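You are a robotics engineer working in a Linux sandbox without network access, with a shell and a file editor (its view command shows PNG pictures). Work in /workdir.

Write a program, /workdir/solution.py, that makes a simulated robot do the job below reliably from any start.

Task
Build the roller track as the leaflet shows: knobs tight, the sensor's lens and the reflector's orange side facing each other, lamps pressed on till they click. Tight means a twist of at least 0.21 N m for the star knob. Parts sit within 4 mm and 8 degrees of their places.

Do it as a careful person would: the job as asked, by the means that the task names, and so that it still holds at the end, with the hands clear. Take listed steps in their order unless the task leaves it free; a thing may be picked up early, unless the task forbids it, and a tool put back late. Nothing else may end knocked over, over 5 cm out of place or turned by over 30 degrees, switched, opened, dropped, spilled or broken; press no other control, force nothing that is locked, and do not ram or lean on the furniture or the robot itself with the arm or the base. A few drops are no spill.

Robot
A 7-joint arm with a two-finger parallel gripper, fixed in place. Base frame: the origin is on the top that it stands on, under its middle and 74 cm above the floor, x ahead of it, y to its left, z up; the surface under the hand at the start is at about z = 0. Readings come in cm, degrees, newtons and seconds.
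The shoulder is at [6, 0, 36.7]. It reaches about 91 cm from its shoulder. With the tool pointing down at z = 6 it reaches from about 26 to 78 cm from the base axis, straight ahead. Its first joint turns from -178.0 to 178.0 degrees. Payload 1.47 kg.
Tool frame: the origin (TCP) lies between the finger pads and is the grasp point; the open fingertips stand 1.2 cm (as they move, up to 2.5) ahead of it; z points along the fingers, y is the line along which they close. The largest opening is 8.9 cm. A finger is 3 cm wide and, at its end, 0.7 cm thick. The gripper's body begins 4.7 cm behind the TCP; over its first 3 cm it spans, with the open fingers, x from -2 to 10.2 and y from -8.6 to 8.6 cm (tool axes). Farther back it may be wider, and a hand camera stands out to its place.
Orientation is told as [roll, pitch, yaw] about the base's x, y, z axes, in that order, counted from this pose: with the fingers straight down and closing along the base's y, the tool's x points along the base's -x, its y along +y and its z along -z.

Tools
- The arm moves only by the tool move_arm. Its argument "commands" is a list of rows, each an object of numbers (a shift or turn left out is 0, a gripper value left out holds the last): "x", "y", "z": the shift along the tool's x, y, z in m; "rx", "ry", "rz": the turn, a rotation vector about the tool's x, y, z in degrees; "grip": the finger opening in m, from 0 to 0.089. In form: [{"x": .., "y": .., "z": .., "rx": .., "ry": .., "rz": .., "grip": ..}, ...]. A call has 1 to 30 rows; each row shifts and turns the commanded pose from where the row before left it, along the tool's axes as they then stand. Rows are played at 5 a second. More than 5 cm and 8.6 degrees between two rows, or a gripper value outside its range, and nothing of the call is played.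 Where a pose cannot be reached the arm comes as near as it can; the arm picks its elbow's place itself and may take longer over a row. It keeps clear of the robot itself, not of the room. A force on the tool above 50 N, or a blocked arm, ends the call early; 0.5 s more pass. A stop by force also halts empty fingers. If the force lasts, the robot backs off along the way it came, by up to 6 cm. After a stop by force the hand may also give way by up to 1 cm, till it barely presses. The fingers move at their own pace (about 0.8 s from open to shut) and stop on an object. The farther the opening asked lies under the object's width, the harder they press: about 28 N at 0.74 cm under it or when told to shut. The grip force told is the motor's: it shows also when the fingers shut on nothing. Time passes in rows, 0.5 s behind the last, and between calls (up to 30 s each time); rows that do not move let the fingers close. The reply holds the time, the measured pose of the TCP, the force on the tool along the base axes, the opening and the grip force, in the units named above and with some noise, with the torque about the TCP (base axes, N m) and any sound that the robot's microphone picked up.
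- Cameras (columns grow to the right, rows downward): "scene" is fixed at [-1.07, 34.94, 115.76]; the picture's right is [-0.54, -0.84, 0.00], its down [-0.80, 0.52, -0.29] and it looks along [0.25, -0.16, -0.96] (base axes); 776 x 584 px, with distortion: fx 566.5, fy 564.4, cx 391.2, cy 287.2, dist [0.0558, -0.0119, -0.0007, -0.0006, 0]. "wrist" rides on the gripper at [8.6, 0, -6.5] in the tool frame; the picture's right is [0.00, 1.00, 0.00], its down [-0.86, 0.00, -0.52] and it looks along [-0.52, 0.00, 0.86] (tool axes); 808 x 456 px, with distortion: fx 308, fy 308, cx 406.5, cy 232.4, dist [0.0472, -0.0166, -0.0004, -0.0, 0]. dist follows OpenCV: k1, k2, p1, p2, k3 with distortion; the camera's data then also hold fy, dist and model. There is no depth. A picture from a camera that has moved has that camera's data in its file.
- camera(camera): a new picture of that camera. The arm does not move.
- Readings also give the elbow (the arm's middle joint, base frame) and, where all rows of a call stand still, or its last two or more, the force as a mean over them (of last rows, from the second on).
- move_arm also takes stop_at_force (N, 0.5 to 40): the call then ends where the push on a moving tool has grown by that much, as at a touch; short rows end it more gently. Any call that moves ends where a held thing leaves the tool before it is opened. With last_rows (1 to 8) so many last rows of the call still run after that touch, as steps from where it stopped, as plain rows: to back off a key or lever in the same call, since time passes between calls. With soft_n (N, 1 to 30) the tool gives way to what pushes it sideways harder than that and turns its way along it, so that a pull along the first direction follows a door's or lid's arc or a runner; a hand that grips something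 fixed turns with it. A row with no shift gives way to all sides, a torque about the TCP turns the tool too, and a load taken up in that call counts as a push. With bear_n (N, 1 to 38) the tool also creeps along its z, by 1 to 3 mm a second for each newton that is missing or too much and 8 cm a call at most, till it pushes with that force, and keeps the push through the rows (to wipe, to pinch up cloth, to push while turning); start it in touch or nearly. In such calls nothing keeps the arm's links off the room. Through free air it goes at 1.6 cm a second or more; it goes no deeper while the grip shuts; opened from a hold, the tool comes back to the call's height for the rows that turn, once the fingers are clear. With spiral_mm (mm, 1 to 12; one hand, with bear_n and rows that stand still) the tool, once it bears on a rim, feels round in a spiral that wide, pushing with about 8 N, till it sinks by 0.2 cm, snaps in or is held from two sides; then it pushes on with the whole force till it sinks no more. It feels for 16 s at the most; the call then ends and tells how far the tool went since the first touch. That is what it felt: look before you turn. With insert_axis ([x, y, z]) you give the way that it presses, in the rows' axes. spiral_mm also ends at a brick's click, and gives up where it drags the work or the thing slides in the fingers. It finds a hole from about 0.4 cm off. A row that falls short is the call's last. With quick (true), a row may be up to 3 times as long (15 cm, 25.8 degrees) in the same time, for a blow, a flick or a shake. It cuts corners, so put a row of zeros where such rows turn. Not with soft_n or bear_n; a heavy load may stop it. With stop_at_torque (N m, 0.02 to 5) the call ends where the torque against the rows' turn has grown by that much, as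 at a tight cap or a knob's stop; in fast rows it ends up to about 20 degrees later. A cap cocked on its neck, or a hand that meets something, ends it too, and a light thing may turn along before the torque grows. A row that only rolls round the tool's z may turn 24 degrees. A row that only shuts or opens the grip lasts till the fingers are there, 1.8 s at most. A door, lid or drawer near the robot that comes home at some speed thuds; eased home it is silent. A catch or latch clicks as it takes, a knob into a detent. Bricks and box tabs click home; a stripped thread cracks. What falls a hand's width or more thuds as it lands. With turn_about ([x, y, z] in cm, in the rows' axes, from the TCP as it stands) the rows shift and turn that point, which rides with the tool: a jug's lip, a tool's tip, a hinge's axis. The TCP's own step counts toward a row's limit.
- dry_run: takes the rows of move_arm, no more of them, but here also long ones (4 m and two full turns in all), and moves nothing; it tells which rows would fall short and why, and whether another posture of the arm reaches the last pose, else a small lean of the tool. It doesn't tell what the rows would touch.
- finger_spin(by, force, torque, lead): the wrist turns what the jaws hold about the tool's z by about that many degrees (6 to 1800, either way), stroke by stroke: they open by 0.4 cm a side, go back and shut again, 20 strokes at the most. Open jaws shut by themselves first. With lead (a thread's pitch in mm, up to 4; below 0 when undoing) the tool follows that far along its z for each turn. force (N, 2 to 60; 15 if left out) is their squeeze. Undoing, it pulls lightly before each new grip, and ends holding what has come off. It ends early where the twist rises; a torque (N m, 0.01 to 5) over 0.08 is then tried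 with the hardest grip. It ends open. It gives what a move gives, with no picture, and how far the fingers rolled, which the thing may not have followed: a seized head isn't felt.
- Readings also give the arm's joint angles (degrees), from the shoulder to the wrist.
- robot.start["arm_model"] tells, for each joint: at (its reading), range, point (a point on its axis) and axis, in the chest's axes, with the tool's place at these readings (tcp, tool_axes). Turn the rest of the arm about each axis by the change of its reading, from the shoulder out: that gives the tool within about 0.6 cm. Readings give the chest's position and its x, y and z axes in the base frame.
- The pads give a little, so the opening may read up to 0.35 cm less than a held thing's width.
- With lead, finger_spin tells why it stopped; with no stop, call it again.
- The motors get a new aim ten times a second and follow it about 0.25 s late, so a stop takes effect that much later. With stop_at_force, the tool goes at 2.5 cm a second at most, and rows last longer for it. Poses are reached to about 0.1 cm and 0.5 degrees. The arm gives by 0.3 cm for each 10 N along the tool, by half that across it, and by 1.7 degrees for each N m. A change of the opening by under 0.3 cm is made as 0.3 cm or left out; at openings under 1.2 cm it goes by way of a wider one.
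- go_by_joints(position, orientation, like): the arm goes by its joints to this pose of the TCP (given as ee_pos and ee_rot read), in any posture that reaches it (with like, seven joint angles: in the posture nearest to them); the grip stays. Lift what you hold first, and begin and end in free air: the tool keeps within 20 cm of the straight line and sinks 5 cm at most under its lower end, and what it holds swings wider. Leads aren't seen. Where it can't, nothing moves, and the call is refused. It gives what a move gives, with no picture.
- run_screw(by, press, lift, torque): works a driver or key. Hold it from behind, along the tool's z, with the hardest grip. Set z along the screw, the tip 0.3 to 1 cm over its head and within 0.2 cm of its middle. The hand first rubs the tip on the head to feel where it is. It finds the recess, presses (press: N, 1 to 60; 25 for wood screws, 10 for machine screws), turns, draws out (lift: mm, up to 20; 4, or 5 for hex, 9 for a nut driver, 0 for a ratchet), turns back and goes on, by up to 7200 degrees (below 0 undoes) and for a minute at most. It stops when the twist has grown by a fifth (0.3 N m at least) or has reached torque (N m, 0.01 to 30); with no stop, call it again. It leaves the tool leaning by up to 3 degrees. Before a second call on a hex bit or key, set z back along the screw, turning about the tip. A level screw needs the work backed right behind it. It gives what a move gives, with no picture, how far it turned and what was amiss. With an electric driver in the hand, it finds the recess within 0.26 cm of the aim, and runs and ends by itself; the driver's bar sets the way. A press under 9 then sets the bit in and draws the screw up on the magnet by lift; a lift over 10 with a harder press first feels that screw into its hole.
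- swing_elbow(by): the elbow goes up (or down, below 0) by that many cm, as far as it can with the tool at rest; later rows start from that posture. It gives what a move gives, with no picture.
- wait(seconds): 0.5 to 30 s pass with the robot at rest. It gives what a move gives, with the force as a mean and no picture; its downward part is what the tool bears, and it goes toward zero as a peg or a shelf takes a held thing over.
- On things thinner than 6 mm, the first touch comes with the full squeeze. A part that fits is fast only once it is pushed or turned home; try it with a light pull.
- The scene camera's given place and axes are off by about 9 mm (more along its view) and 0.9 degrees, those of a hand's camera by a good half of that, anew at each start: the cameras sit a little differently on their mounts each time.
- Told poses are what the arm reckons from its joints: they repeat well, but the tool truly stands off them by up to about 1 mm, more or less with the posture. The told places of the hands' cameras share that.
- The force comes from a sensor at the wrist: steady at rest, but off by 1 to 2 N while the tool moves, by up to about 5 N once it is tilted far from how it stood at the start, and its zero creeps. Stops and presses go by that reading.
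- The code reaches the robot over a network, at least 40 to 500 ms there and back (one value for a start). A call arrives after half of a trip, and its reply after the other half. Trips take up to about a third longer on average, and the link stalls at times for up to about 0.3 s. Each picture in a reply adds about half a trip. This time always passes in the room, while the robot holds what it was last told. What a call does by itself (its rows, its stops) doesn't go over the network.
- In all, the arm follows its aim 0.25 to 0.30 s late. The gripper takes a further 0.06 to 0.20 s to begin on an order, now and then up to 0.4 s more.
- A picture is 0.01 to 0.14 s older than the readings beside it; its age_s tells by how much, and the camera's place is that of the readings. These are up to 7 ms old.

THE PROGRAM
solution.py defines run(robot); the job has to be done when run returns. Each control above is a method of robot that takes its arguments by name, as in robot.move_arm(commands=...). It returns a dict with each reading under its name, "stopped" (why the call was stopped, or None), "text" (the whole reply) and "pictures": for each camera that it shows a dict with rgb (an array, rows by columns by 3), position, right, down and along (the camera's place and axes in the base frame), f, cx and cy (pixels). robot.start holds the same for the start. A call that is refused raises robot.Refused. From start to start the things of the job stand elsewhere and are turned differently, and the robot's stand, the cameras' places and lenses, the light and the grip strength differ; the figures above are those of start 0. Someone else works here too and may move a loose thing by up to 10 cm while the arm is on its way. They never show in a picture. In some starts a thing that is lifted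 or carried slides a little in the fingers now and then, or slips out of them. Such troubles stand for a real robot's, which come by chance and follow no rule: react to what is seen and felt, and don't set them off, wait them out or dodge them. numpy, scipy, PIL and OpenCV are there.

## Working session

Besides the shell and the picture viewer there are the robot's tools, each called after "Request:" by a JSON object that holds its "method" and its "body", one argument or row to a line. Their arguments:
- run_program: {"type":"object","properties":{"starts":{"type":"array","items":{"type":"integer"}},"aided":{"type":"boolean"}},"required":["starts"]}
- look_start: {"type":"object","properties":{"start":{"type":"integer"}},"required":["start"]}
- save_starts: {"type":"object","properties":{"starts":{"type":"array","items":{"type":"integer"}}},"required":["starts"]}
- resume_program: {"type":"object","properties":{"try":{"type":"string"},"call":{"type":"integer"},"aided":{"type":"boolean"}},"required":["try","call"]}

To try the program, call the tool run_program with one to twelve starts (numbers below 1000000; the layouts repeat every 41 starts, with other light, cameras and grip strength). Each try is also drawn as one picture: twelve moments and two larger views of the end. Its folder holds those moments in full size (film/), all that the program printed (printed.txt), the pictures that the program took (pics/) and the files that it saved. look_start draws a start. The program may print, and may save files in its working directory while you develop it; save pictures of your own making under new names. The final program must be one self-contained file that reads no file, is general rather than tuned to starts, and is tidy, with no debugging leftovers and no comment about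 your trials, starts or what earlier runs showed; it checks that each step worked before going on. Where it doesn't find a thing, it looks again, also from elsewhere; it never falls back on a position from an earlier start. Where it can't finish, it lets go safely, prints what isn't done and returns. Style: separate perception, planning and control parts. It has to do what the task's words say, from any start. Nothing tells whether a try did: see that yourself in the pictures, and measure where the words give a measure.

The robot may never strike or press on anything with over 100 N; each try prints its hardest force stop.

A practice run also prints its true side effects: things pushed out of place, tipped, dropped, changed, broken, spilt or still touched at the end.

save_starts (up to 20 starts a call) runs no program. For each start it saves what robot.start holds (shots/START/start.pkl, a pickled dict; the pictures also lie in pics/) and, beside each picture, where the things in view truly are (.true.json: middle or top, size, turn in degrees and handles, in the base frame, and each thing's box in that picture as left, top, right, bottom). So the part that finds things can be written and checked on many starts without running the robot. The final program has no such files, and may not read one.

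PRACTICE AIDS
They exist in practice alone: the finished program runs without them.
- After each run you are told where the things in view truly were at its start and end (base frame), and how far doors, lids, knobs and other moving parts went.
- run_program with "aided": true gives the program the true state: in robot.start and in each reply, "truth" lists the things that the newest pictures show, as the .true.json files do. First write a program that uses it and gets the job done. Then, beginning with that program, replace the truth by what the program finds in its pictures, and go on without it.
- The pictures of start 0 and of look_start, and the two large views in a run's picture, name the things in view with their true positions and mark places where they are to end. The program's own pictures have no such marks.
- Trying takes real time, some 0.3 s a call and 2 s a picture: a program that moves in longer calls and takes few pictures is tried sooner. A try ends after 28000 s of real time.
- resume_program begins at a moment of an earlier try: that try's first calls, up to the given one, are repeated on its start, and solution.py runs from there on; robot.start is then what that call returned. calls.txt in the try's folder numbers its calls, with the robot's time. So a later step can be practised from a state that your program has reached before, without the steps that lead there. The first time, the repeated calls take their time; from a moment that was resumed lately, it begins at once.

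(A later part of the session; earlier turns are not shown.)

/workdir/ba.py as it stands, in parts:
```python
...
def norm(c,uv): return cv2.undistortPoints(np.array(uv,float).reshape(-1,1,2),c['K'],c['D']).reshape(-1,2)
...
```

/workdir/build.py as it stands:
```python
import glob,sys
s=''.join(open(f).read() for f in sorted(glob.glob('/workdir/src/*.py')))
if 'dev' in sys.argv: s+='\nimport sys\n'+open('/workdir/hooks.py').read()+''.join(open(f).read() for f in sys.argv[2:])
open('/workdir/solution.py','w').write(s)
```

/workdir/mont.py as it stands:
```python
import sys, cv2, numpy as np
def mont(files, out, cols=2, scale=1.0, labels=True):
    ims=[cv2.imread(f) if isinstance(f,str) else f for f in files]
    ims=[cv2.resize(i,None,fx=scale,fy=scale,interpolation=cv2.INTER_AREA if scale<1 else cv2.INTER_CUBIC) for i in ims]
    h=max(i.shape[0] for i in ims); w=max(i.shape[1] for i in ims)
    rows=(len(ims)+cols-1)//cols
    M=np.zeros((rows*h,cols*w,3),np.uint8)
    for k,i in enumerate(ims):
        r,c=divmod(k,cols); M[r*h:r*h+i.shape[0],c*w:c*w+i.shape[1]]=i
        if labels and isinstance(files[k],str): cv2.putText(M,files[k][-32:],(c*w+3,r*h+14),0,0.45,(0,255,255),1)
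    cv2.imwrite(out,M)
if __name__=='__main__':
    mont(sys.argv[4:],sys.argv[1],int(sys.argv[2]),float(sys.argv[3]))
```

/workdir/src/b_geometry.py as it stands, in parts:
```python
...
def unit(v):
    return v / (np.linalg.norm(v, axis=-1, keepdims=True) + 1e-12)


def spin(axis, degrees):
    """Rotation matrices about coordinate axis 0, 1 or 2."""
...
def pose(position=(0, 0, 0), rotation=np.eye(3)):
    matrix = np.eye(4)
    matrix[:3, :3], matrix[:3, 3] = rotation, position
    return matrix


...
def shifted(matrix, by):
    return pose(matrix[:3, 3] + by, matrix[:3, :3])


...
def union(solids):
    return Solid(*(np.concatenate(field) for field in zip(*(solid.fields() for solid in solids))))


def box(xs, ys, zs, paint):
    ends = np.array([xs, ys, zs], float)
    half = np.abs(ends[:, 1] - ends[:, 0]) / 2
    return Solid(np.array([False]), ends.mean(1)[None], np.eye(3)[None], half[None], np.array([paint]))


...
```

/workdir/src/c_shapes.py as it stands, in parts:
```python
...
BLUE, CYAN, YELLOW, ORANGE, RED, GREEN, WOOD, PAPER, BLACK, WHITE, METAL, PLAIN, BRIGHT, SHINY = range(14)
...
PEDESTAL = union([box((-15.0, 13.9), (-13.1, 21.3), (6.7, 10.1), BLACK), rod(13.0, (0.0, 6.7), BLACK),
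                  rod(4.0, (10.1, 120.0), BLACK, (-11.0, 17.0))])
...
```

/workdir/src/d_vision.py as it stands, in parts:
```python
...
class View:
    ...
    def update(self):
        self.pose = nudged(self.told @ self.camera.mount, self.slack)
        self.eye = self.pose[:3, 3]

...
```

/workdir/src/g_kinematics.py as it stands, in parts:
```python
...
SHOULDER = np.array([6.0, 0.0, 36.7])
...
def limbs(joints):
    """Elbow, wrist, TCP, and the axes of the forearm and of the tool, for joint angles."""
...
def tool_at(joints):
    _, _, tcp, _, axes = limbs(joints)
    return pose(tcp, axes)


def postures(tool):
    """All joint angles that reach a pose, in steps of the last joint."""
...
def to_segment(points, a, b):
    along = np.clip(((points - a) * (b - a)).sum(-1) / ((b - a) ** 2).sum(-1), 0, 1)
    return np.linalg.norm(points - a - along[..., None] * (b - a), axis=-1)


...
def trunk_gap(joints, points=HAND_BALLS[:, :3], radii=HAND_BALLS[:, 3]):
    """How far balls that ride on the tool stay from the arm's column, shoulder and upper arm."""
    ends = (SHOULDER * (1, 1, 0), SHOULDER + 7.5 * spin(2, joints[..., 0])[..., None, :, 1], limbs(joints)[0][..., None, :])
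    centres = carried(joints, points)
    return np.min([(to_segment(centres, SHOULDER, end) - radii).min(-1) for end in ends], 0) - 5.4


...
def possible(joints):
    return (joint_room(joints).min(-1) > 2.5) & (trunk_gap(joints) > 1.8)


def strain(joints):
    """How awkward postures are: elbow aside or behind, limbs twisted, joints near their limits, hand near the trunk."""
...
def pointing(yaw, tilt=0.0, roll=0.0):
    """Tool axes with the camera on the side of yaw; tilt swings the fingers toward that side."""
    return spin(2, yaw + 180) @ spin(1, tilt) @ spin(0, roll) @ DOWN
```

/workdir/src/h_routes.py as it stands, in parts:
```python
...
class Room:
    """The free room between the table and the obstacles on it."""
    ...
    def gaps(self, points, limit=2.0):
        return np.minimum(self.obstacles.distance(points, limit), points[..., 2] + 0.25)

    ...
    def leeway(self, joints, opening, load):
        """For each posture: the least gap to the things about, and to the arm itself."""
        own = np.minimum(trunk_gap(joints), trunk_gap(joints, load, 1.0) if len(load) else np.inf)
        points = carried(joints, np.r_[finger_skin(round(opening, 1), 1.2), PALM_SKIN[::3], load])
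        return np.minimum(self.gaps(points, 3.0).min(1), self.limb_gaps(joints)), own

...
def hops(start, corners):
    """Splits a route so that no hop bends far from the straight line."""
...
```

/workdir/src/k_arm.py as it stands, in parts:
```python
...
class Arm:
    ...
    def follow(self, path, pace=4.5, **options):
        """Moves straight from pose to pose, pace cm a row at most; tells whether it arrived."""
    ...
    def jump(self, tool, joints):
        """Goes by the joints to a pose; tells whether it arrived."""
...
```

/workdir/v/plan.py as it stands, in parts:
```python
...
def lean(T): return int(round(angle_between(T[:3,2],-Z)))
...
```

```bash
cd /workdir && grep -n -m3 -A2 "grasped" runs/020_start0/log.txt | cut -c1-150; cat > probes/p_hops3.py <<'EOF'

def run(robot):
    rng=np.random.default_rng(5)
    arm=Arm(robot);out=[];arm.follow([shifted(arm.tool,22*Z)],1.5)
    ob=union([box((-70,70),(-80,80),(0,13),PLAIN),box((48,90),(-40,60),(0,29),PLAIN),box((72,90),(-140,160),(0,229),PLAIN),PEDESTAL]);room=Room(ob)
    load=np.array([(x,0,1) for x in range(-12,13,2)],float)
    while len(out)<700:
        az=rng.uniform(-70,70);r=rng.choice([rng.uniform(20,30),rng.uniform(25,55)]);z=rng.uniform(19,36)
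        T=pose(spin(2,az)@X*r+z*Z,pointing(rng.uniform(-180,180),rng.normal(0,15),rng.normal(0,7)))
        o=postures(T)
        if not len(o): continue
        o=o[possible(o)]
        if not len(o): continue
        o=o[strain(o)<rng.choice([5,9])]
        if not len(o): continue
        b=o[rng.integers(len(o))]
        if rng.random()<.5: b=arm.joints+(b-arm.joints)*rng.uniform(.2,1)
        a=arm.joints;line=np.linspace(a,b,30);gaps,own=room.leeway(line,2.5,load)
        if gaps[3:].min()<1 or own[3:].min()<2.5 or not possible(b) or b[3]>171: continue
        tcp=limbs(line)[2]
        if to_segment(tcp,tcp[0],tcp[-1]).max()>14: continue
        t=arm.reply['t'];arm.refusal=None;ok=arm.jump(tool_at(b),b)
        out.append(dict(a=a,b=b,c=arm.joints,ok=ok,refusal=arm.refusal,stopped=arm.stopped,dt=arm.reply['t']-t,tool=arm.tool,w=arm.opening))
        if len(out)%20==0: pickle.dump(out,open('hops.pkl','wb'))
    pickle.dump(out,open('hops.pkl','wb'))
EOF
python3 build.py dev probes/p_hops3.py; sed -n 66,74p runs/020_start0/calls.txt
```

```text
10:   128 #70     grasped w 2.44
11-   135 #73     held score 0.8 shift [ 0.02  0.02 -0.03] turn [0.   0.48 0.25] err [-0.03 -0.09  0.  ]
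12-   135 #73     frame [-0.06 -0.02 -0.  ] [ 0.   -0.    0.05]
--
23:   160 #87     grasped w 2.48
24-   166 #90     held score 0.79 shift [ 0.07  0.02 -0.1 ] turn [0.   0.54 0.32] err [ 0.01 -0.05  0.08]
25-   166 #90     frame [-0.06 -0.06 -0.  ] [ 0.   -0.01  0.04]
--
36:   194 #104    grasped w 2.44
37-   200 #107    held score 0.75 shift [ 0.03  0.02 -0.03] turn [0.   0.29 0.23] err [-0.   -0.02  0.07]
38-   200 #107    frame [-0.04 -0.07  0.01] [ 0.02 -0.01  0.05]
66 119.4 s go_by_joints
67 121.6 s go_by_joints
68 121.7 s camera
69 127.0 s move_arm
70 128.2 s move_arm
71 132.3 s move_arm
72 135.0 s go_by_joints
73 135.1 s camera
74 137.0 s move_arm
```

Request:
{"method": "resume_program", "body": {
  "try": "020_start0",
  "call": 70,
  "aided": true
}}

```text
start 0: the program ran to its end; ended at 1397 s after 702 calls; force stops 0; side effects: track roller is still touched; picture: runs/024_start0/film.png
truly, at the start (base frame, cm): steel roller middle [21.5, 42.9, 1.2], turned 27.0 degrees; steel roller middle [32.1, 51.7, 2.4], turned -5.0 degrees; steel roller middle [40.5, 51.0, 2.4], turned -5.0 degrees; steel roller middle [44.7, 50.6, 2.4], turned -5.0 degrees; steel roller middle [53.0, 49.8, 2.4], turned -5.0 degrees; steel roller middle [57.2, 49.5, 2.4], turned -5.0 degrees; brake roller middle [36.3, 51.3, 2.4], turned -5.0 degrees; brake roller middle [48.8, 50.2, 2.4], turned -5.0 degrees; end stop middle [60.6, 49.2, 4.3], turned -5.0 degrees; guide rail middle [35.5, -11.7, 1.2], turned 0.0 degrees; guide rail middle [34.1, -18.2, 1.2], turned 1.0 degrees; parcel sensor middle [20.2, -33.4, 5.2], turned -61.0 degrees; reflector middle [28.4, -28.3, 5.2], turned 174.0 degrees; star knob middle [38.9, -31.0, 2.7], turned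 -119.0 degrees; star knob middle [14.6, -25.6, 2.7], turned 64.0 degrees; star knob middle [57.5, -13.9, 1.5], turned -133.0 degrees
truly, at the end (base frame, cm): steel roller middle [43.8, -9.4, 43.8], turned -156.0 degrees; steel roller middle [32.1, 51.7, 2.4], turned -5.0 degrees; steel roller middle [40.5, 51.0, 2.4], turned -5.0 degrees; steel roller middle [44.7, 50.6, 2.4], turned -5.0 degrees; steel roller middle [53.0, 49.8, 2.4], turned -5.0 degrees; steel roller middle [57.2, 49.5, 2.4], turned -5.0 degrees; brake roller middle [36.3, 51.3, 2.4], turned -5.0 degrees; brake roller middle [48.8, 50.2, 2.4], turned -5.0 degrees; end stop middle [60.6, 49.2, 4.3], turned -5.0 degrees; guide rail middle [35.5, -11.7, 1.2], turned 0.0 degrees; guide rail middle [34.1, -18.2, 1.2], turned 1.0 degrees; parcel sensor middle [20.2, -33.4, 5.2], turned -61.0 degrees; reflector middle [27.9, -23.8, 1.7], turned 179.0 degrees; star knob middle [39.1, -31.3, 2.7], turned -53.0 degrees; star knob middle [14.7, -25.6, 2.7], turned -17.0 degrees; star knob middle [57.5, -13.9, 1.5], turned -133.0 degrees
```

```bash
cd /workdir && cat > v/hops4.py <<'EOF'
from dev import *
H=pickle.load(open('runs/024_start0/hops.pkl','rb'))
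for h in H:
    a,b=h['a'],h['b'];line=np.linspace(a,b,41);e,w,tcp,_,ax=limbs(line);lean=np.degrees(np.arccos(np.clip(-ax[:,2,2],-1,1)))
    R=Rotation.from_matrix(ax);d=(R[-1]*R[0].inv()).as_rotvec();sl=Rotation.from_rotvec(np.linspace(0,1,41)[:,None]*d)*R[0]
    up=ax[:,2,:];ang=lambda u,v:np.degrees(np.arccos(np.clip((u*v).sum(-1),-1,1)))
    h.update(stray=to_segment(tcp,tcp[0],tcp[-1]+1e-6).max(),sink=min(tcp[0,2],tcp[-1,2])-tcp[:,2].min(),trunk=trunk_gap(line).min(),dq=np.abs(a-b).max(),off=np.abs(h['c']-b).max(),
      over=lean.max()-max(lean[0],lean[-1]),lean=lean.max(),dev=np.degrees((R*sl.inv()).magnitude()).max(),turn=np.degrees(np.linalg.norm(d)),up0=ang(up,up[0]).max(),upe=ang(up[0],up[-1]),
      upmin=np.minimum(ang(up,up[0]),ang(up,up[-1])).max(),upx=ang(up,up[0]).max()-ang(up[0],up[-1]),zdev=ang(ax[:,:,2],sl.as_matrix()[:,:,2]).max(),d7=abs(a-b)[6],d5=abs(a-b)[4],l0=lean[0],l1=lean[-1])
def rate(k,bins,S=H):
    v=np.array([h[k] for h in S]);r=np.array([bool(h['refusal']) for h in S]);o=np.array([not h['refusal'] and h['off']>15 for h in S])
    print(k,' | '.join(f'{a}..{b}: {r[m].sum()},{o[m].sum()}/{m.sum()}' for a,b in zip(bins,bins[1:]) for m in [(v>=a)&(v<b)]))
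if __name__=='__main__':
  print(len(H),sum(bool(h['refusal']) for h in H),sum(bool(h['stopped']) for h in H),min(h['w'] for h in H))
  for k in 'over lean dev turn up0 upe upmin upx zdev dq d7 d5'.split(): rate(k,[0,2,5,10,15,20,25,30,40,50,70,100,140,400])
  rate('stray',[0,2,4,8,15]);rate('trunk',[0,4,6,10,50])
EOF
./py v/hops4.py
```

```text
700 180 0 2.44
over 0..2: 93,5/585 | 2..5: 21,0/34 | 5..10: 26,0/34 | 10..15: 18,0/24 | 15..20: 9,0/10 | 20..25: 6,0/6 | 25..30: 3,0/3 | 30..40: 3,0/3 | 40..50: 1,0/1 | 50..70: 0,0/0 | 70..100: 0,0/0 | 100..140: 0,0/0 | 140..400: 0,0/0
lean 0..2: 0,0/0 | 2..5: 0,0/5 | 5..10: 0,0/35 | 10..15: 0,0/46 | 15..20: 1,0/45 | 20..25: 5,1/49 | 25..30: 4,2/48 | 30..40: 9,0/67 | 40..50: 18,1/84 | 50..70: 88,0/204 | 70..100: 52,0/110 | 100..140: 3,1/7 | 140..400: 0,0/0
dev 0..2: 3,0/135 | 2..5: 13,2/165 | 5..10: 23,2/135 | 10..15: 20,1/68 | 15..20: 21,0/47 | 20..25: 15,0/29 | 25..30: 10,0/16 | 30..40: 32,0/37 | 40..50: 8,0/9 | 50..70: 0,0/0 | 70..100: 0,0/0 | 100..140: 0,0/0 | 140..400: 35,0/59
turn 0..2: 0,0/0 | 2..5: 0,0/5 | 5..10: 0,0/5 | 10..15: 0,0/10 | 15..20: 1,0/20 | 20..25: 3,0/14 | 25..30: 5,0/27 | 30..40: 12,1/58 | 40..50: 12,0/74 | 50..70: 22,1/126 | 70..100: 46,1/168 | 100..140: 42,1/119 | 140..400: 37,1/74
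up0 0..2: 0,0/3 | 2..5: 0,0/16 | 5..10: 0,0/46 | 10..15: 1,0/63 | 15..20: 4,0/50 | 20..25: 4,2/49 | 25..30: 15,1/62 | 30..40: 15,0/87 | 40..50: 30,0/89 | 50..70: 50,0/127 | 70..100: 37,2/76 | 100..140: 20,0/27 | 140..400: 4,0/5
upe 0..2: 1,0/4 | 2..5: 0,0/24 | 5..10: 1,0/46 | 10..15: 3,0/64 | 15..20: 10,0/58 | 20..25: 9,2/52 | 25..30: 10,1/51 | 30..40: 21,0/100 | 40..50: 33,0/90 | 50..70: 41,0/115 | 70..100: 38,2/76 | 100..140: 12,0/18 | 140..400: 1,0/2
upmin 0..2: 0,0/13 | 2..5: 0,0/45 | 5..10: 4,0/103 | 10..15: 13,3/94 | 15..20: 9,0/79 | 20..25: 19,0/88 | 25..30: 21,0/68 | 30..40: 39,1/102 | 40..50: 25,0/44 | 50..70: 35,1/47 | 70..100: 11,0/13 | 100..140: 4,0/4 | 140..400: 0,0/0
upx 0..2: 103,5/585 | 2..5: 11,0/24 | 5..10: 15,0/28 | 10..15: 14,0/18 | 15..20: 15,0/21 | 20..25: 7,0/7 | 25..30: 4,0/5 | 30..40: 6,0/6 | 40..50: 3,0/4 | 50..70: 1,0/1 | 70..100: 1,0/1 | 100..140: 0,0/0 | 140..400: 0,0/0
zdev 0..2: 4,0/148 | 2..5: 17,4/187 | 5..10: 23,1/126 | 10..15: 24,0/69 | 15..20: 26,0/56 | 20..25: 12,0/26 | 25..30: 25,0/33 | 30..40: 34,0/38 | 40..50: 12,0/13 | 50..70: 2,0/3 | 70..100: 1,0/1 | 100..140: 0,0/0 | 140..400: 0,0/0
dq 0..2: 0,0/0 | 2..5: 0,0/0 | 5..10: 0,0/1 | 10..15: 0,0/2 | 15..20: 0,0/8 | 20..25: 1,0/17 | 25..30: 1,0/26 | 30..40: 2,0/60 | 40..50: 2,0/69 | 50..70: 26,2/148 | 70..100: 42,2/154 | 100..140: 58,1/122 | 140..400: 48,0/93
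d7 0..2: 8,0/25 | 2..5: 4,1/26 | 5..10: 9,0/48 | 10..15: 10,1/37 | 15..20: 5,0/23 | 20..25: 7,0/36 | 25..30: 8,0/46 | 30..40: 16,1/76 | 40..50: 9,0/56 | 50..70: 20,1/103 | 70..100: 32,1/93 | 100..140: 24,0/68 | 140..400: 28,0/63
d5 0..2: 1,2/40 | 2..5: 2,0/51 | 5..10: 2,0/75 | 10..15: 3,1/55 | 15..20: 3,0/35 | 20..25: 9,0/41 | 25..30: 4,0/32 | 30..40: 13,0/67 | 40..50: 16,0/59 | 50..70: 33,0/102 | 70..100: 37,1/79 | 100..140: 38,1/45 | 140..400: 19,0/19
stray 0..2: 11,1/231 | 2..4: 25,3/157 | 4..8: 47,1/155 | 8..15: 97,0/157
trunk 0..4: 6,0/19 | 4..6: 11,0/44 | 6..10: 30,1/127 | 10..50: 133,4/510
```

```bash
cd /workdir && cat > v/hops5.py <<'EOF'
exec(open('v/hops4.py').read().split("if __name__")[0])
for h in H:
    a,b=h['a'],h['b'];line=np.linspace(a,b,41);e,w,tcp,_,ax=limbs(line);s=np.linspace(0,1,41)[:,None]
    ang=lambda u,v:np.degrees(np.arccos(np.clip((unit(u)*unit(v)).sum(-1),-1,1)))
    R=Rotation.from_matrix(ax);d=(R[-1]*R[0].inv()).as_rotvec();sl=(Rotation.from_rotvec(s*d)*R[0]).as_matrix()
    up=ax[:,2,:];z=ax[:,:,2]
    h['gdev']=ang(up,sl[:,2,:]).max();h['glin']=ang(up,up[0]*(1-s)+up[-1]*s).max()
    h['gsum']=(ang(up,up[0])+ang(up,up[-1])).max()-ang(up[0],up[-1]);h['zsum']=(ang(z,z[0])+ang(z,z[-1])).max()-ang(z[0],z[-1])
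    h['gmax']=np.maximum(ang(up,up[0]),ang(up,up[-1])).max()-ang(up[0],up[-1]);h['zmax']=np.maximum(ang(z,z[0]),ang(z,z[-1])).max()-ang(z[0],z[-1])
    h['z0']=ang(z,z[0]).max()-ang(z[0],z[-1]);h['zmin']=np.minimum(ang(z,z[0]),ang(z,z[-1])).max()
    h['garc']=ang(up[:,None],(up[0]*(1-s)+up[-1]*s)[None]).min(1).max();h['zarc']=ang(z[:,None],(z[0]*(1-s)+z[-1]*s)[None]).min(1).max()
    h['rarc']=np.degrees(np.arccos(np.clip((np.einsum('aij,bij->ab',ax,sl)-1)/2,-1,1))).min(1).max()
    h['lin']=np.linalg.norm(tcp-(tcp[0]*(1-s)+tcp[-1]*s),axis=1).max();h['len']=np.linalg.norm(tcp[0]-tcp[-1])
    h['rise']=tcp[:,2].max()-max(tcp[0,2],tcp[-1,2])
    lean=ang(z,-Z);h['ldev']=np.abs(lean-(lean[0]*(1-s[:,0])+lean[-1]*s[:,0])).max()
r=np.array([bool(h['refusal']) for h in H]);keys=[k for k in H[0] if isinstance(H[0][k],float) and k not in('dt','off','w')]
def best(m):
    out=[]
    for k in keys:
        v=np.array([h[k] for h in H])[m];o=np.argsort(v);rr=r[m][o];err=np.cumsum(rr)+((~rr).sum()-np.cumsum(~rr));i=err.argmin()
        out.append((int(err[i]),k,round(float(v[o][i]),1),'firstref',round(float(v[o][rr.argmax()]),1),'lastok',round(float(v[~r[m]].max()),1)))
    return sorted(out)[:7]
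m=np.ones(len(H),bool)
for x in best(m): print(x)
k,t=best(m)[0][1:3];m=np.array([h[k]<=t for h in H]);print(m.sum(),r[m].sum())
for x in best(m): print(x)
EOF
./py v/hops5.py
```

```text
(108, 'glin', 24.9, 'firstref', 1.2, 'lastok', 76.2)
(110, 'over', 0.6, 'firstref', 0.0, 'lastok', 18.4)
(111, 'gsum', 21.8, 'firstref', 0.0, 'lastok', 96.5)
(114, 'gdev', 23.0, 'firstref', 0.6, 'lastok', 88.1)
(115, 'garc', 21.8, 'firstref', 0.3, 'lastok', 60.6)
(116, 'zdev', 22.4, 'firstref', 0.6, 'lastok', 51.8)
(122, 'lin', 8.6, 'firstref', 0.2, 'lastok', 15.7)
560 74
(68, 'd5', 99.0, 'firstref', 1.5, 'lastok', 126.5)
(69, 'over', 1.9, 'firstref', 0.0, 'lastok', 13.7)
(69, 'sink', 1.8, 'firstref', 0.0, 'lastok', 6.6)
(70, 'rise', 3.8, 'firstref', 0.0, 'lastok', 7.9)
(71, 'zsum', 18.5, 'firstref', 0.0, 'lastok', 34.0)
(73, 'l1', 95.1, 'firstref', 3.6, 'lastok', 123.3)
(73, 'trunk', 31.1, 'firstref', 4.0, 'lastok', 31.1)
```

```bash
cd /workdir && cat > v/hops6.py <<'EOF'
exec(open('v/hops5.py').read().split("r=np.array([bool")[0])
def row(h): return f"{h['a'].round().astype(int)} {h['b'].round().astype(int)} tcp {tool_at(h['a'])[:3,3].round()} {tool_at(h['b'])[:3,3].round()} "+' '.join(f"{k} {h[k]:.0f}" for k in 'stray sink l0 l1 over glin turn trunk'.split())
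for h in sorted([h for h in H if h['refusal']],key=lambda h:h['glin']+h['dq']/10)[:22]: print('R',row(h))
for h in sorted([h for h in H if not h['refusal']],key=lambda h:-h['glin'])[:14]: print('ok',row(h),'dt %.1f off %.0f'%(h['dt'],h['off']))
EOF
./py v/hops6.py | sed 's/  */ /g'
```

```text
R [-84 -48 47 166 -1 38 -52] [-69 -51 37 164 1 47 -30] tcp [ 22. -27. 28.] [ 25. -23. 30.] stray 0 sink 0 l0 36 l1 30 over 0 glin 1 turn 22 trunk 14
R [ 72 -39 -29 164 118 -20 -64] [ 74 -39 -25 166 89 -4 -72] tcp [34. 15. 26.] [34. 25. 30.] stray 1 sink 0 l0 39 l1 51 over 0 glin 2 turn 46 trunk 9
R [ 48 -12 19 142 76 4 17] [ 66 -18 -17 132 94 -14 -12] tcp [31. 44. 35.] [49. 29. 48.] stray 3 sink 0 l0 48 l1 64 over 0 glin 3 turn 31 trunk 23
R [ 62 -28 -46 140 110 -36 -74] [ 51 -38 -29 144 84 -3 -58] tcp [48. -6. 35.] [53. 9. 49.] stray 3 sink 0 l0 42 l1 70 over 0 glin 4 turn 45 trunk 17
R [ 19 -9 -23 127 -64 12 -50] [-15 -16 -23 138 -99 -14 0] tcp [64. -2. 46.] [ 52. -19. 42.] stray 3 sink 0 l0 56 l1 58 over 2 glin 4 turn 35 trunk 21
R [-106 -13 49 147 30 61 49] [-82 -51 4 168 -2 60 36] tcp [ 27. -22. 21.] [ 9. -23. 26.] stray 2 sink 0 l0 22 l1 6 over 0 glin 5 turn 29 trunk 12
R [ 79 3 -112 118 57 1 -4] [ 84 -3 -97 126 104 -23 -10] tcp [ 56. -39. 50.] [ 52. -27. 36.] stray 1 sink 0 l0 63 l1 50 over 0 glin 6 turn 35 trunk 22
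R [ 7 -29 -2 154 78 -2 83] [ 59 -29 -25 150 102 -18 107] tcp [50. -4. 38.] [47. 12. 36.] stray 2 sink 0 l0 55 l1 51 over 1 glin 5 turn 41 trunk 17
R [ 62 -28 -46 140 110 -36 -74] [ 8 -27 -8 130 87 -7 -54] tcp [48. -6. 35.] [ 56. -11. 59.] stray 2 sink 0 l0 42 l1 76 over 0 glin 5 turn 34 trunk 17
R [ 74 -6 -12 138 129 -9 -65] [ 97 -29 -37 139 150 -59 -52] tcp [35. 36. 29.] [27. 16. 32.] stray 3 sink 0 l0 43 l1 12 over 0 glin 6 turn 55 trunk 12
R [-51 -32 -19 140 71 -57 -44] [-21 -32 -35 135 32 0 -65] tcp [ -7. -42. 61.] [ 30. -47. 59.] stray 6 sink 0 l0 86 l1 74 over 1 glin 6 turn 90 trunk 18
R [ 9 5 33 122 102 -75 9] [ 34 14 -8 130 40 -69 10] tcp [50. 5. 46.] [63. 11. 51.] stray 3 sink 0 l0 69 l1 98 over 0 glin 6 turn 57 trunk 18
R [ 18 -34 3 152 68 26 -70] [ 72 -40 -18 153 99 -20 -79] tcp [45. 19. 41.] [40. 24. 42.] stray 4 sink 0 l0 54 l1 61 over 4 glin 7 turn 18 trunk 16
R [-21 14 1 118 48 -24 -33] [-24 5 -3 122 87 -39 18] tcp [ 63. -34. 42.] [ 42. -43. 43.] stray 2 sink 0 l0 66 l1 63 over 1 glin 8 turn 94 trunk 21
R [108 -28 -47 146 128 -34 57] [ 68 -31 -26 155 72 5 92] tcp [32. 24. 27.] [41. 28. 36.] stray 2 sink 0 l0 29 l1 55 over 0 glin 8 turn 30 trunk 15
R [ 71 1 -27 139 -18 -7 39] [ 33 -14 18 138 -77 -33 78] tcp [45. 41. 33.] [20. 49. 46.] stray 5 sink 0 l0 46 l1 65 over 1 glin 8 turn 48 trunk 20
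R [-42 -11 61 143 34 -11 73] [ 18 -15 21 142 75 -27 99] tcp [59. 11. 38.] [53. 16. 45.] stray 2 sink 0 l0 54 l1 65 over 0 glin 8 turn 63 trunk 20
R [ 86 -43 -36 153 154 -55 -31] [ 73 -47 -17 160 96 -2 27] tcp [23. 11. 28.] [33. 29. 41.] stray 6 sink 0 l0 12 l1 66 over 0 glin 8 turn 55 trunk 7
R [-12 -27 8 145 -49 34 28] [ 70 -21 -42 139 -109 -10 56] tcp [50. -9. 40.] [42. 33. 42.] stray 9 sink 0 l0 46 l1 59 over 1 glin 6 turn 85 trunk 20
R [ 35 26 -106 123 -10 36 104] [ 58 -9 -87 123 -24 59 51] tcp [ 23. -51. 41.] [ 43. -28. 30.] stray 4 sink 0 l0 42 l1 12 over 0 glin 10 turn 99 trunk 32
R [-28 -39 -28 154 97 -6 91] [-14 -34 -44 154 34 17 70] tcp [ 24. -39. 38.] [ 33. -35. 35.] stray 3 sink 0 l0 60 l1 50 over 1 glin 9 turn 82 trunk 16
R [ 74 -24 -28 137 113 -56 -126] [ 27 -27 23 128 81 -12 -70] tcp [45. 7. 42.] [46. 31. 64.] stray 5 sink 0 l0 48 l1 82 over 0 glin 10 turn 55 trunk 17
ok [ 52 -1 3 134 98 -64 120] [ 108 -20 -73 144 147 -58 -168] tcp [47. 14. 43.] [28. 4. 23.] stray 5 sink 0 l0 67 l1 14 over 0 glin 76 turn 123 trunk 12 dt 7.1 off 2
ok [ 9 5 33 122 102 -75 9] [ 152 -33 -125 117 156 -89 -153] tcp [50. 5. 46.] [29. 2. 28.] stray 9 sink 0 l0 69 l1 42 over 0 glin 62 turn 161 trunk 15 dt 4.8 off 5
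ok [-28 -29 -17 142 57 -16 -12] [-123 -43 31 150 29 84 136] tcp [ 31. -43. 54.] [ 13. -24. 31.] stray 3 sink 0 l0 73 l1 16 over 0 glin 52 turn 158 trunk 7 dt 4.4 off 3
ok [ 19 -9 -23 127 -64 12 -50] [ 3 -16 -16 138 30 -10 22] tcp [64. -2. 46.] [ 58. -18. 50.] stray 2 sink 0 l0 56 l1 66 over 0 glin 51 turn 172 trunk 25 dt 4.7 off 4
ok [ 67 -12 -6 120 42 20 102] [ 50 -14 7 128 -47 -13 37] tcp [34. 51. 53.] [29. 53. 59.] stray 5 sink 0 l0 57 l1 75 over 0 glin 45 turn 157 trunk 26 dt 4.2 off 2
ok [ 74 -22 -25 150 40 14 -36] [137 -54 -63 139 -49 96 168] tcp [36. 36. 34.] [26. 23. 28.] stray 12 sink 0 l0 43 l1 18 over 0 glin 44 turn 121 trunk 19 dt 4.8 off 7
ok [ 13 -26 -16 147 42 39 31] [ 69 -67 -7 168 -5 73 -160] tcp [48. 6. 36.] [15. 18. 30.] stray 8 sink 0 l0 41 l1 6 over 0 glin 41 turn 79 trunk 3 dt 4.7 off 1
ok [ 54 -63 -36 169 -30 76 -128] [ 82 -47 -47 163 70 5 -68] tcp [24. 7. 24.] [37. 26. 33.] stray 9 sink 0 l0 5 l1 61 over 2 glin 40 turn 147 trunk 4 dt 3.2 off 1
ok [-10 -41 -15 143 31 36 113] [ 85 -60 -20 166 -23 73 -32] tcp [ 46. -14. 50.] [17. 18. 28.] stray 11 sink 0 l0 52 l1 5 over 0 glin 37 turn 98 trunk 10 dt 3.7 off 2
ok [-20 27 -56 115 34 62 91] [-124 -28 41 132 45 67 -33] tcp [ 25. -45. 21.] [ 24. -39. 38.] stray 2 sink 0 l0 10 l1 25 over 11 glin 36 turn 119 trunk 26 dt 3.9 off 6
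ok [ 43 -36 -22 153 22 18 45] [ -4 -37 32 157 21 70 -166] tcp [46. 18. 41.] [26. 12. 24.] stray 3 sink 0 l0 48 l1 13 over 0 glin 36 turn 148 trunk 6 dt 5.6 off 3
ok [ 18 -34 3 152 68 26 -70] [ -27 -17 16 134 -34 -11 -111] tcp [45. 19. 41.] [62. -3. 55.] stray 3 sink 0 l0 54 l1 71 over 0 glin 35 turn 136 trunk 22 dt 3.6 off 1
ok [ 40 -25 -22 143 -62 39 65] [ 56 -49 -1 164 10 73 -164] tcp [52. 7. 39.] [14. 19. 28.] stray 3 sink 0 l0 44 l1 13 over 0 glin 35 turn 143 trunk 5 dt 5.2 off 1
ok [ 30 -40 -44 156 -20 71 -92] [ 1 38 74 104 -31 86 22] tcp [28. -4. 24.] [28. 40. 27.] stray 11 sink 1 l0 16 l1 18 over 18 glin 33 turn 44 trunk 13 dt 3.6 off 2
```

```bash
cd /workdir && cat > v/hops7.py <<'EOF'
exec(open('v/hops5.py').read().split("r=np.array([bool")[0])
for h in H:
    line=np.linspace(h['a'],h['b'],41);e,w,t,fo,ax=limbs(line)
    pts=np.concatenate([SHOULDER+s*(e-SHOULDER) for s in (.5,1)]+[e+s*(w-e) for s in (.25,.5,.75,1)])
    h['pole']=np.linalg.norm(pts[:,:2]-(-11,17),axis=1).min()
    for j in range(7):
        h[f'min{j+1}']=np.abs(line[:,j]).min();h[f'max{j+1}']=np.abs(line[:,j]).max();h[f'd{j+1}']=abs(line[0,j]-line[-1,j]);h[f'b{j+1}']=abs(line[-1,j]);h[f'a{j+1}']=abs(line[0,j])
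    for i,n in enumerate('xyz'):
        el=np.degrees(np.arcsin(ax[:,2,i]));h[n+'max']=np.abs(el).max();h[n+'over']=max(el.max()-max(el[0],el[-1]),min(el[0],el[-1])-el.min());h[n+'ch']=np.abs(el-el[0]).max()
    h['za']=t[0,2];h['zb']=t[-1,2];h['dz']=t[-1,2]-t[0,2]
    h['lup']=h['l1']-h['l0'];h['lrise']=h['lean']-h['l0']
H=[h for h in H if h['pole']>15]
keys=[k for k in H[0] if isinstance(H[0][k],float) and k not in('dt','off','w')]
V=np.array([[h[k] for k in keys] for h in H]);r=np.array([bool(h['refusal']) for h in H])
def tree(m,d=0):
    n,p=m.sum(),r[m].sum()
    if d>=4 or p<3 or n-p<3: print('  '*d+f'=> {p}/{n}');return
    best=[]
    for j,k in enumerate(keys):
        o=np.argsort(V[m,j]);c=np.cumsum(r[m][o])[:-1];i=np.arange(1,n);g=c*(1-c/i)+(p-c)*(1-(p-c)/(n-i));a=g.argmin();best.append((g[a],j,V[m,j][o][a]))
    best.sort();_,j,t=best[0];print('  '*d+f'{p}/{n} {keys[j]}<={t:.1f}',[(keys[j],round(t),round(g)) for g,j,t in best[:4]]);tree(m&(V[:,j]<=t),d+1);tree(m&(V[:,j]>t),d+1)
tree(np.ones(len(H),bool))
EOF
./py v/hops7.py
```

```text
154/605 glin<=20.0 [('glin', 20, 75), ('gsum', 16, 78), ('zdev', 14, 78), ('lin', 9, 78)]
  51/460 min6<=9.1 [('min6', 9, 33), ('over', 1, 39), ('d6', 44, 39), ('lean', 56, 40)]
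    41/96 max5<=82.9 [('max5', 83, 10), ('zsum', 2, 16), ('b5', 83, 16), ('zarc', 7, 18)]
      6/55 min2<=0.3 [('min2', 0, 3), ('a4', 118, 4), ('yover', 3, 4), ('d5', 99, 4)]
        => 5/8
        => 1/47
      35/41 min5<=95.9 [('min5', 96, 1), ('ldev', 2, 2), ('min6', 4, 3), ('dq', 50, 3)]
        => 34/34
        => 1/7
    10/364 sink<=1.8 [('sink', 2, 7), ('b3', 124, 8), ('d3', 106, 9), ('trunk', 31, 9)]
      7/361 trunk<=31.1 [('trunk', 31, 6), ('l1', 95, 6), ('max4', 137, 6), ('max2', 15, 6)]
        => 6/360
        => 1/1
      => 3/3
  103/145 over<=0.4 [('over', 0, 23), ('lin', 6, 23), ('max5', 77, 24), ('zdev', 22, 24)]
    29/63 gdev<=22.9 [('gdev', 23, 11), ('dz', -12, 11), ('lrise', 0, 11), ('zdev', 22, 11)]
      6/32 zsum<=0.5 [('zsum', 0, 3), ('a3', 45, 3), ('min3', 45, 3), ('max3', 45, 3)]
        => 4/5
        => 2/27
      23/31 ych<=23.1 [('ych', 23, 3), ('max6', 84, 4), ('b7', 37, 4), ('min2', 13, 4)]
        => 0/4
        => 23/27
    74/82 max5<=69.7 [('max5', 70, 6), ('lin', 5, 6), ('lean', 37, 6), ('a6', 61, 6)]
      3/7 ldev<=16.8 [('ldev', 17, 0), ('zch', 16, 0), ('lrise', 16, 0), ('stray', 9, 1)]
        => 3/3
        => 0/4
      71/75 d1<=140.5 [('d1', 140, 3), ('turn', 11, 3), ('len', 11, 3), ('min1', 0, 3)]
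        => 70/72
        => 1/3
```

```bash
cd /workdir && cat > v/hops8.py <<'EOF'
exec(open('v/hops7.py').read().split("keys=[k")[0])
def jac(q):
    _,_,t,_,ax=limbs(q[:,None,:]+np.r_[np.zeros((1,7)),0.01*np.eye(7)])
    turn=ax[:,1:]@np.swapaxes(ax[:,:1],-1,-2)
    return np.concatenate([(t[:,1:]-t[:,:1])/30,.5*(turn[...,(2,0,1),(1,2,0)]-turn[...,(1,2,0),(2,0,1)])],-1)/np.radians(.01)
for h in H:
    line=np.linspace(h['a'],h['b'],41);h['sig']=float(np.linalg.svd(jac(line),compute_uv=False)[:,-1].min())*100
S=[h for h in H if h['glin']<20];rate('sig',[0,1,2,3,4,5,6,8,10,12,15,20,100],S)
S=[h for h in H if h['glin']<10];rate('sig',[0,1,2,3,4,5,6,8,10,12,15,20,100],S)
S=[h for h in H if h['sig']>8];rate('glin',[0,3,6,10,15,20,25,30,100],S);rate('zdev',[0,3,6,10,15,20,25,30,100],S);rate('rarc',[0,3,6,10,15,20,25,30,100],S);rate('lin',[0,2,4,6,8,10,20],S);rate('sink',[0,.5,1,2,3,10],S)
def row(h): return f"{h['a'].round().astype(int)} {h['b'].round().astype(int)} tcp {tool_at(h['a'])[:3,3].round()} {tool_at(h['b'])[:3,3].round()} "+' '.join(f"{k} {h[k]:.0f}" for k in 'lin sink l0 l1 over glin turn trunk sig pole'.split())
for h in S:
    if h['refusal'] and h['glin']<20 and h['lin']<10: print(row(h))
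for h in H:
    if not h['refusal'] and h['off']>15: print('off',h['c'].round(),row(h))
EOF
./py v/hops8.py | sed 's/  */ /g'
```

```text
sig 0..1: 12,0/12 | 1..2: 8,1/12 | 2..3: 9,0/11 | 3..4: 4,0/4 | 4..5: 4,0/7 | 5..6: 0,0/2 | 6..8: 4,0/22 | 8..10: 3,0/21 | 10..12: 3,1/17 | 12..15: 1,0/34 | 15..20: 1,0/45 | 20..100: 2,1/272
sig 0..1: 10,0/10 | 1..2: 3,1/6 | 2..3: 1,0/3 | 3..4: 0,0/0 | 4..5: 3,0/6 | 5..6: 0,0/1 | 6..8: 1,0/15 | 8..10: 2,0/16 | 10..12: 0,1/9 | 12..15: 0,0/23 | 15..20: 0,0/29 | 20..100: 1,1/221
glin 0..3: 0,0/142 | 3..6: 0,1/88 | 6..10: 3,1/68 | 10..15: 4,0/60 | 15..20: 3,0/31 | 20..25: 4,0/20 | 25..30: 9,1/20 | 30..100: 28,0/42
zdev 0..3: 2,0/201 | 3..6: 3,2/100 | 6..10: 4,1/56 | 10..15: 8,0/42 | 15..20: 5,0/25 | 20..25: 4,0/13 | 25..30: 11,0/15 | 30..100: 16,0/21
rarc 0..3: 1,0/192 | 3..6: 2,2/97 | 6..10: 6,0/57 | 10..15: 6,1/40 | 15..20: 4,0/23 | 20..25: 4,0/11 | 25..30: 4,0/8 | 30..100: 10,0/15
lin 0..2: 1,1/176 | 2..4: 5,1/113 | 4..6: 5,0/65 | 6..8: 6,0/33 | 8..10: 8,1/29 | 10..20: 28,0/57
sink 0..0.5: 44,2/451 | 0.5..1: 1,0/8 | 1..2: 1,1/7 | 2..3: 1,0/1 | 3..10: 6,0/6
[107 -29 -55 116 23 6 145] [112 -28 -65 124 84 -29 71] tcp [50. 38. 67.] [58. 23. 46.] lin 4 sink 0 l0 79 l1 63 over 2 glin 9 turn 37 trunk 22 sig 10 pole 30
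[ 4 -38 -22 144 -25 21 36] [ 30 -40 -26 145 75 -26 -66] tcp [ 50. -14. 50.] [ 50. -16. 53.] lin 9 sink 0 l0 52 l1 73 over 5 glin 13 turn 22 trunk 20 sig 11 pole 20
[-90 18 68 126 152 -65 31] [ 14 -11 -67 119 170 -52 14] tcp [ 27. -19. 25.] [ 25. -31. 33.] lin 2 sink 0 l0 16 l1 14 over 3 glin 12 turn 39 trunk 8 sig 14 pole 25
[-21 14 1 118 48 -24 -33] [-24 5 -3 122 87 -39 18] tcp [ 63. -34. 42.] [ 42. -43. 43.] lin 2 sink 0 l0 66 l1 63 over 1 glin 8 turn 94 trunk 21 sig 10 pole 28
[141 -58 -49 160 116 -82 -75] [ 76 -49 -33 154 60 -8 -38] tcp [25. 16. 29.] [44. 24. 48.] lin 6 sink 0 l0 23 l1 72 over 0 glin 14 turn 62 trunk 9 sig 11 pole 22
[ 12 -45 -7 155 -32 65 -15] [ 4 -35 5 150 -100 3 -18] tcp [36. -7. 35.] [49. 13. 45.] lin 9 sink 0 l0 25 l1 66 over 1 glin 18 turn 94 trunk 18 sig 9 pole 18
[-54 11 20 137 128 -44 -22] [ 44 -13 -42 128 152 -55 40] tcp [ 22. -31. 20.] [ 38. -10. 33.] lin 4 sink 0 l0 29 l1 17 over 2 glin 18 turn 63 trunk 14 sig 25 pole 25
[ 9 5 33 122 102 -75 9] [ 34 14 -8 130 40 -69 10] tcp [50. 5. 46.] [63. 11. 51.] lin 3 sink 0 l0 69 l1 98 over 0 glin 6 turn 57 trunk 18 sig 35 pole 25
off [-145. 0. 94. 143. 145. -54. 103.] [-165 18 101 136 156 -50 105] [-99 0 48 143 146 -54 101] tcp [ 12. -27. 24.] [ 9. -25. 25.] lin 3 sink 2 l0 1 l1 29 over 0 glin 3 turn 37 trunk 9 sig 12 pole 25
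off [ 71. 1. -27. 139. -18. -7. 39.] [ 73 -15 -6 142 69 26 46] [ 94 1 -49 140 -10 -7 32] tcp [22. 47. 36.] [45. 41. 33.] lin 4 sink 1 l0 50 l1 47 over 0 glin 8 turn 86 trunk 26 sig 1 pole 23
off [ 37. 0. 31. 124. 154. -68. 56.] [ 10 20 51 107 155 -67 -5] [ 58 0 10 124 155 -68 56] tcp [32. 26. 30.] [26. 21. 33.] lin 1 sink 0 l0 9 l1 25 over 0 glin 8 turn 55 trunk 13 sig 32 pole 22
off [-39. 19. 61. 120. 39. -82. -64.] [ 37 -4 15 127 165 -67 -14] [ 35 11 -23 123 46 -71 -47] tcp [26. 15. 32.] [62. -5. 61.] lin 9 sink 0 l0 18 l1 108 over 0 glin 28 turn 117 trunk 11 sig 34 pole 23
```

```bash
cd /workdir && sed -n 745,756p runs/020_start8/calls.txt | tr '\n' ';'; sed -n 785,806p runs/020_start8/calls.txt | tr '\n' ';'; ./py -c "
from dev import *
import glob
fs=sorted(glob.glob('runs/020_start8/state/*_look.pkl'))
ims=[]
for i,f in enumerate(fs):
    c=int(os.path.basename(f)[:4])
    if c in (748,754,783,787,793,797,804) or c>815:
        im=cv2.imread(f'runs/020_start8/pics/{i+2:03d}_wrist.png');im=cv2.convertScaleAbs(im[100:,200:620],alpha=1.4);cv2.putText(im,str(c),(5,20),0,.7,(0,255,0),2);ims.append(im)
ims=ims[:8]
cv2.imwrite('v/a.png',np.vstack([np.hstack(ims[:4]),np.hstack(ims[4:8])]))
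"
```

```text
745 2065.7 s camera;746 2067.0 s move_arm;747 2069.1 s go_by_joints;748 2071.0 s go_by_joints;749 2071.2 s camera;750 2076.1 s move_arm;751 2077.5 s move_arm;752 2081.8 s move_arm;753 2083.5 s go_by_joints;754 2084.9 s go_by_joints;755 2085.1 s camera;756 2087.6 s move_arm;785 2170.3 s camera;786 2172.9 s go_by_joints;787 2173.2 s camera;788 2175.5 s go_by_joints;789 2177.5 s go_by_joints;790 2179.2 s go_by_joints;791 2179.4 s camera;792 2193.4 s go_by_joints;793 2195.7 s go_by_joints;794 2198.0 s go_by_joints;[ WARN:0@0.190] global loadsave.cpp:275 findDecoder imread_('runs/020_start8/pics/197_wrist.png'): can't open/read file: check file path/integrity
Traceback (most recent call last):
  File "<string>", line 9, in <module>
    im=cv2.imread(f'runs/020_start8/pics/{i+2:03d}_wrist.png');im=cv2.convertScaleAbs(im[100:,200:620],alpha=1.4);cv2.putText(im,str(c),(5,20),0,.7,(0,255,0),2);ims.append(im)
                                                                                      ~~^^^^^^^^^^^^^^
TypeError: 'NoneType' object is not subscriptable
```

View /workdir/v/a.png

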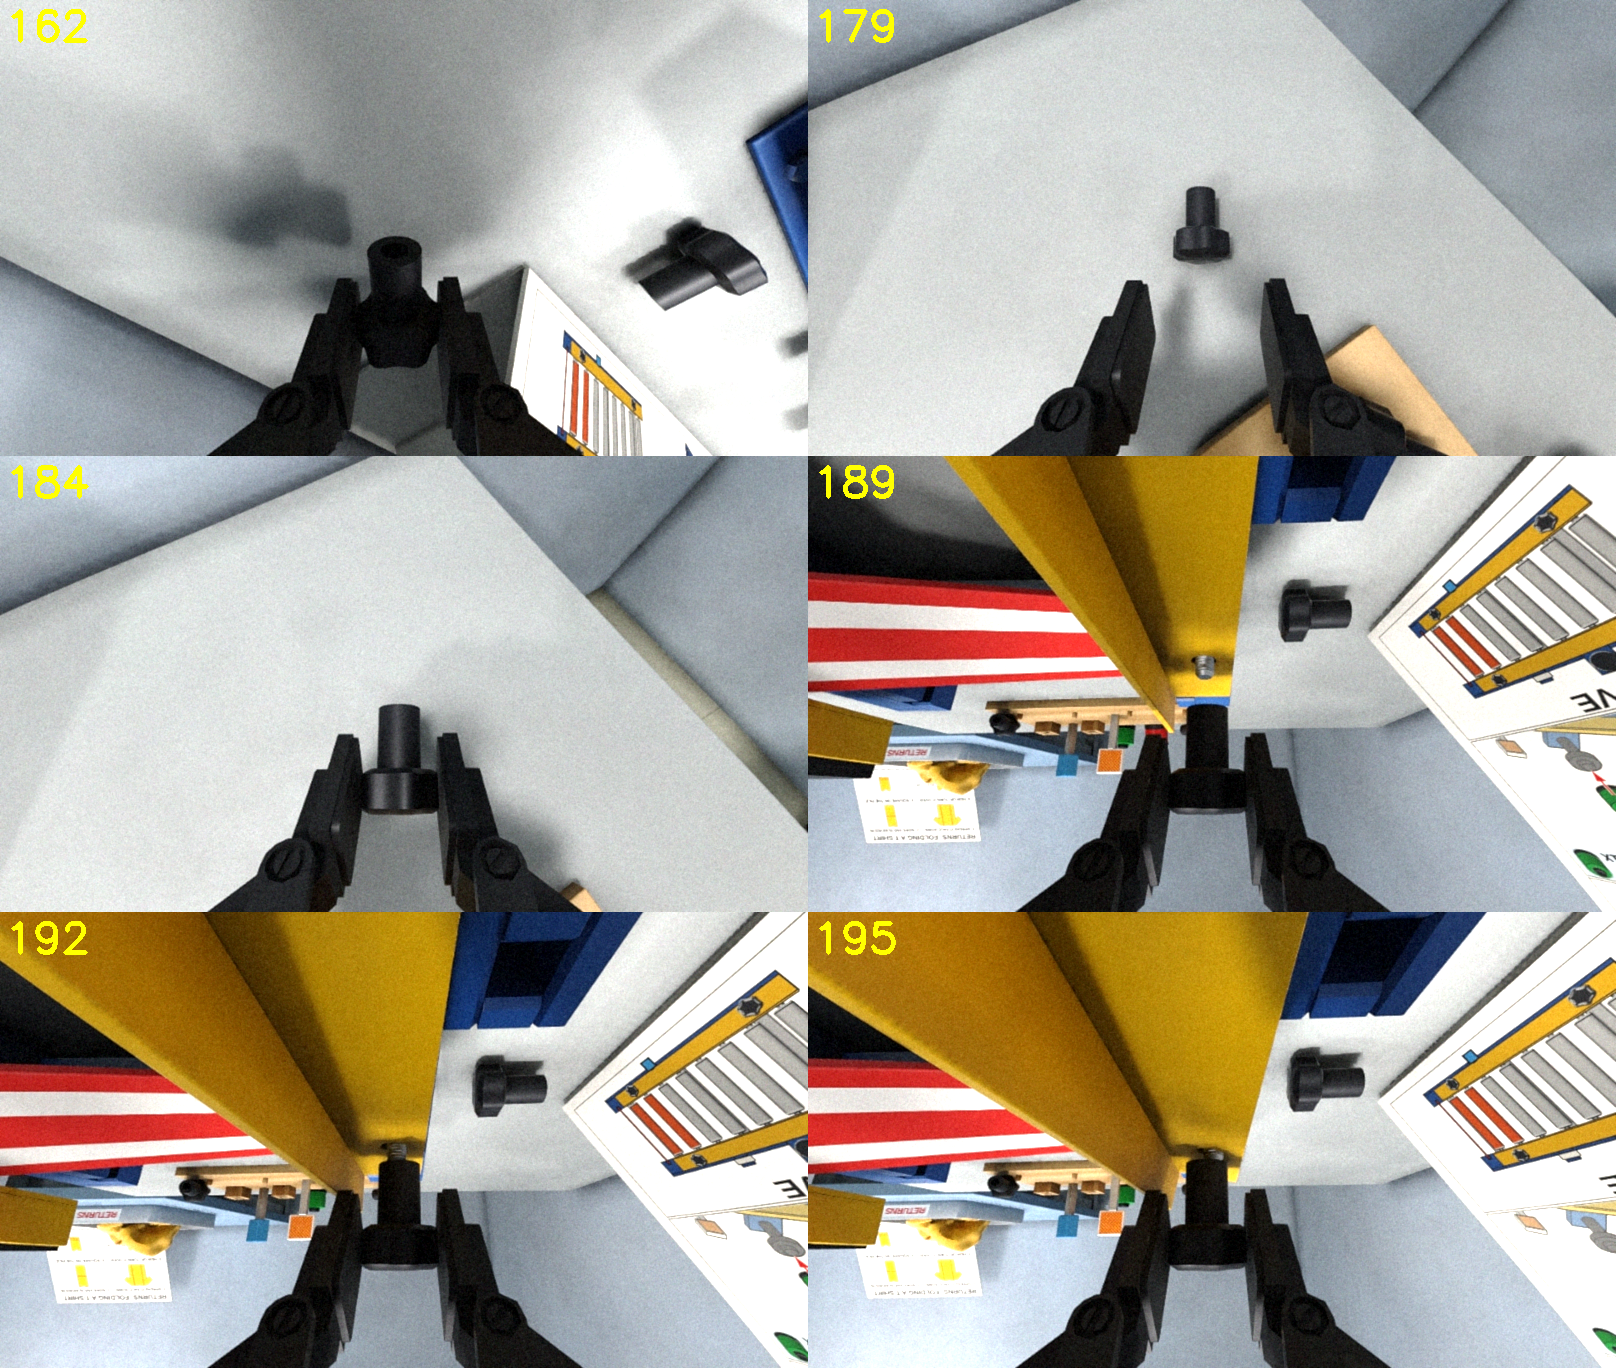

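```bash
cd /workdir && ls runs/020_start8/pics | grep png | sed 's/_.*//' | tr '\n' ' ' | cut -c1-1200; ls runs/020_start8/state/*_look.pkl | wc -l; sed -n 756,778p runs/020_start8/calls.txt | tr '\n' ';'; du -sh runs; df -h . | tail -1
```

```text
000 000 001 006 008 010 013 015 017 020 022 024 027 029 032 039 041 044 046 051 054 056 059 062 067 074 076 079 085 089 095 097 100 106 109 115 118 120 126 130 136 138 140 146 151 159 161 163 169 173 182 184 187 189 192 196 203 205 207 213 217 224 226 228 234 238 245 247 249 254 259 265 268 270 275 278 287 289 291 293 296 301 307 310 312 317 321 328 330 332 337 341 349 351 353 358 362 368 370 372 382 387 393 395 401 403 405 410 413 417 422 424 426 436 440 448 450 452 457 461 467 469 471 481 486 493 495 497 502 506 516 518 520 525 528 538 540 542 547 550 561 563 565 570 573 583 585 587 592 595 606 608 610 615 618 628 630 632 637 640 650 652 654 660 663 673 675 677 682 685 695 697 699 704 707 716 718 720 729 733 738 740 742 747 751 764 766 768 773 779 785 787 789 794 798 804 806 808 815 819 825 827 829 834 838 844 846 848 854 856 858 866 870 873 875 877 881 
214
756 2087.6 s move_arm;757 2087.7 s camera;758 2090.7 s move_arm;759 2090.8 s camera;760 2092.2 s move_arm;761 2095.4 s move_arm;762 2112.7 s move_arm;763 2115.9 s move_arm;764 2120.0 s move_arm;765 2120.2 s camera;766 2122.6 s move_arm;767 2122.8 s camera;768 2125.7 s move_arm;769 2125.9 s camera;770 2127.3 s move_arm;771 2130.3 s move_arm;772 2147.7 s move_arm;773 2150.8 s move_arm;774 2152.2 s move_arm;775 2156.6 s move_arm;776 2156.9 s camera;777 2158.6 s move_arm;778 2160.7 s go_by_joints;864M	runs
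/dev/vda        252G  2.4G   79G   3% /
```

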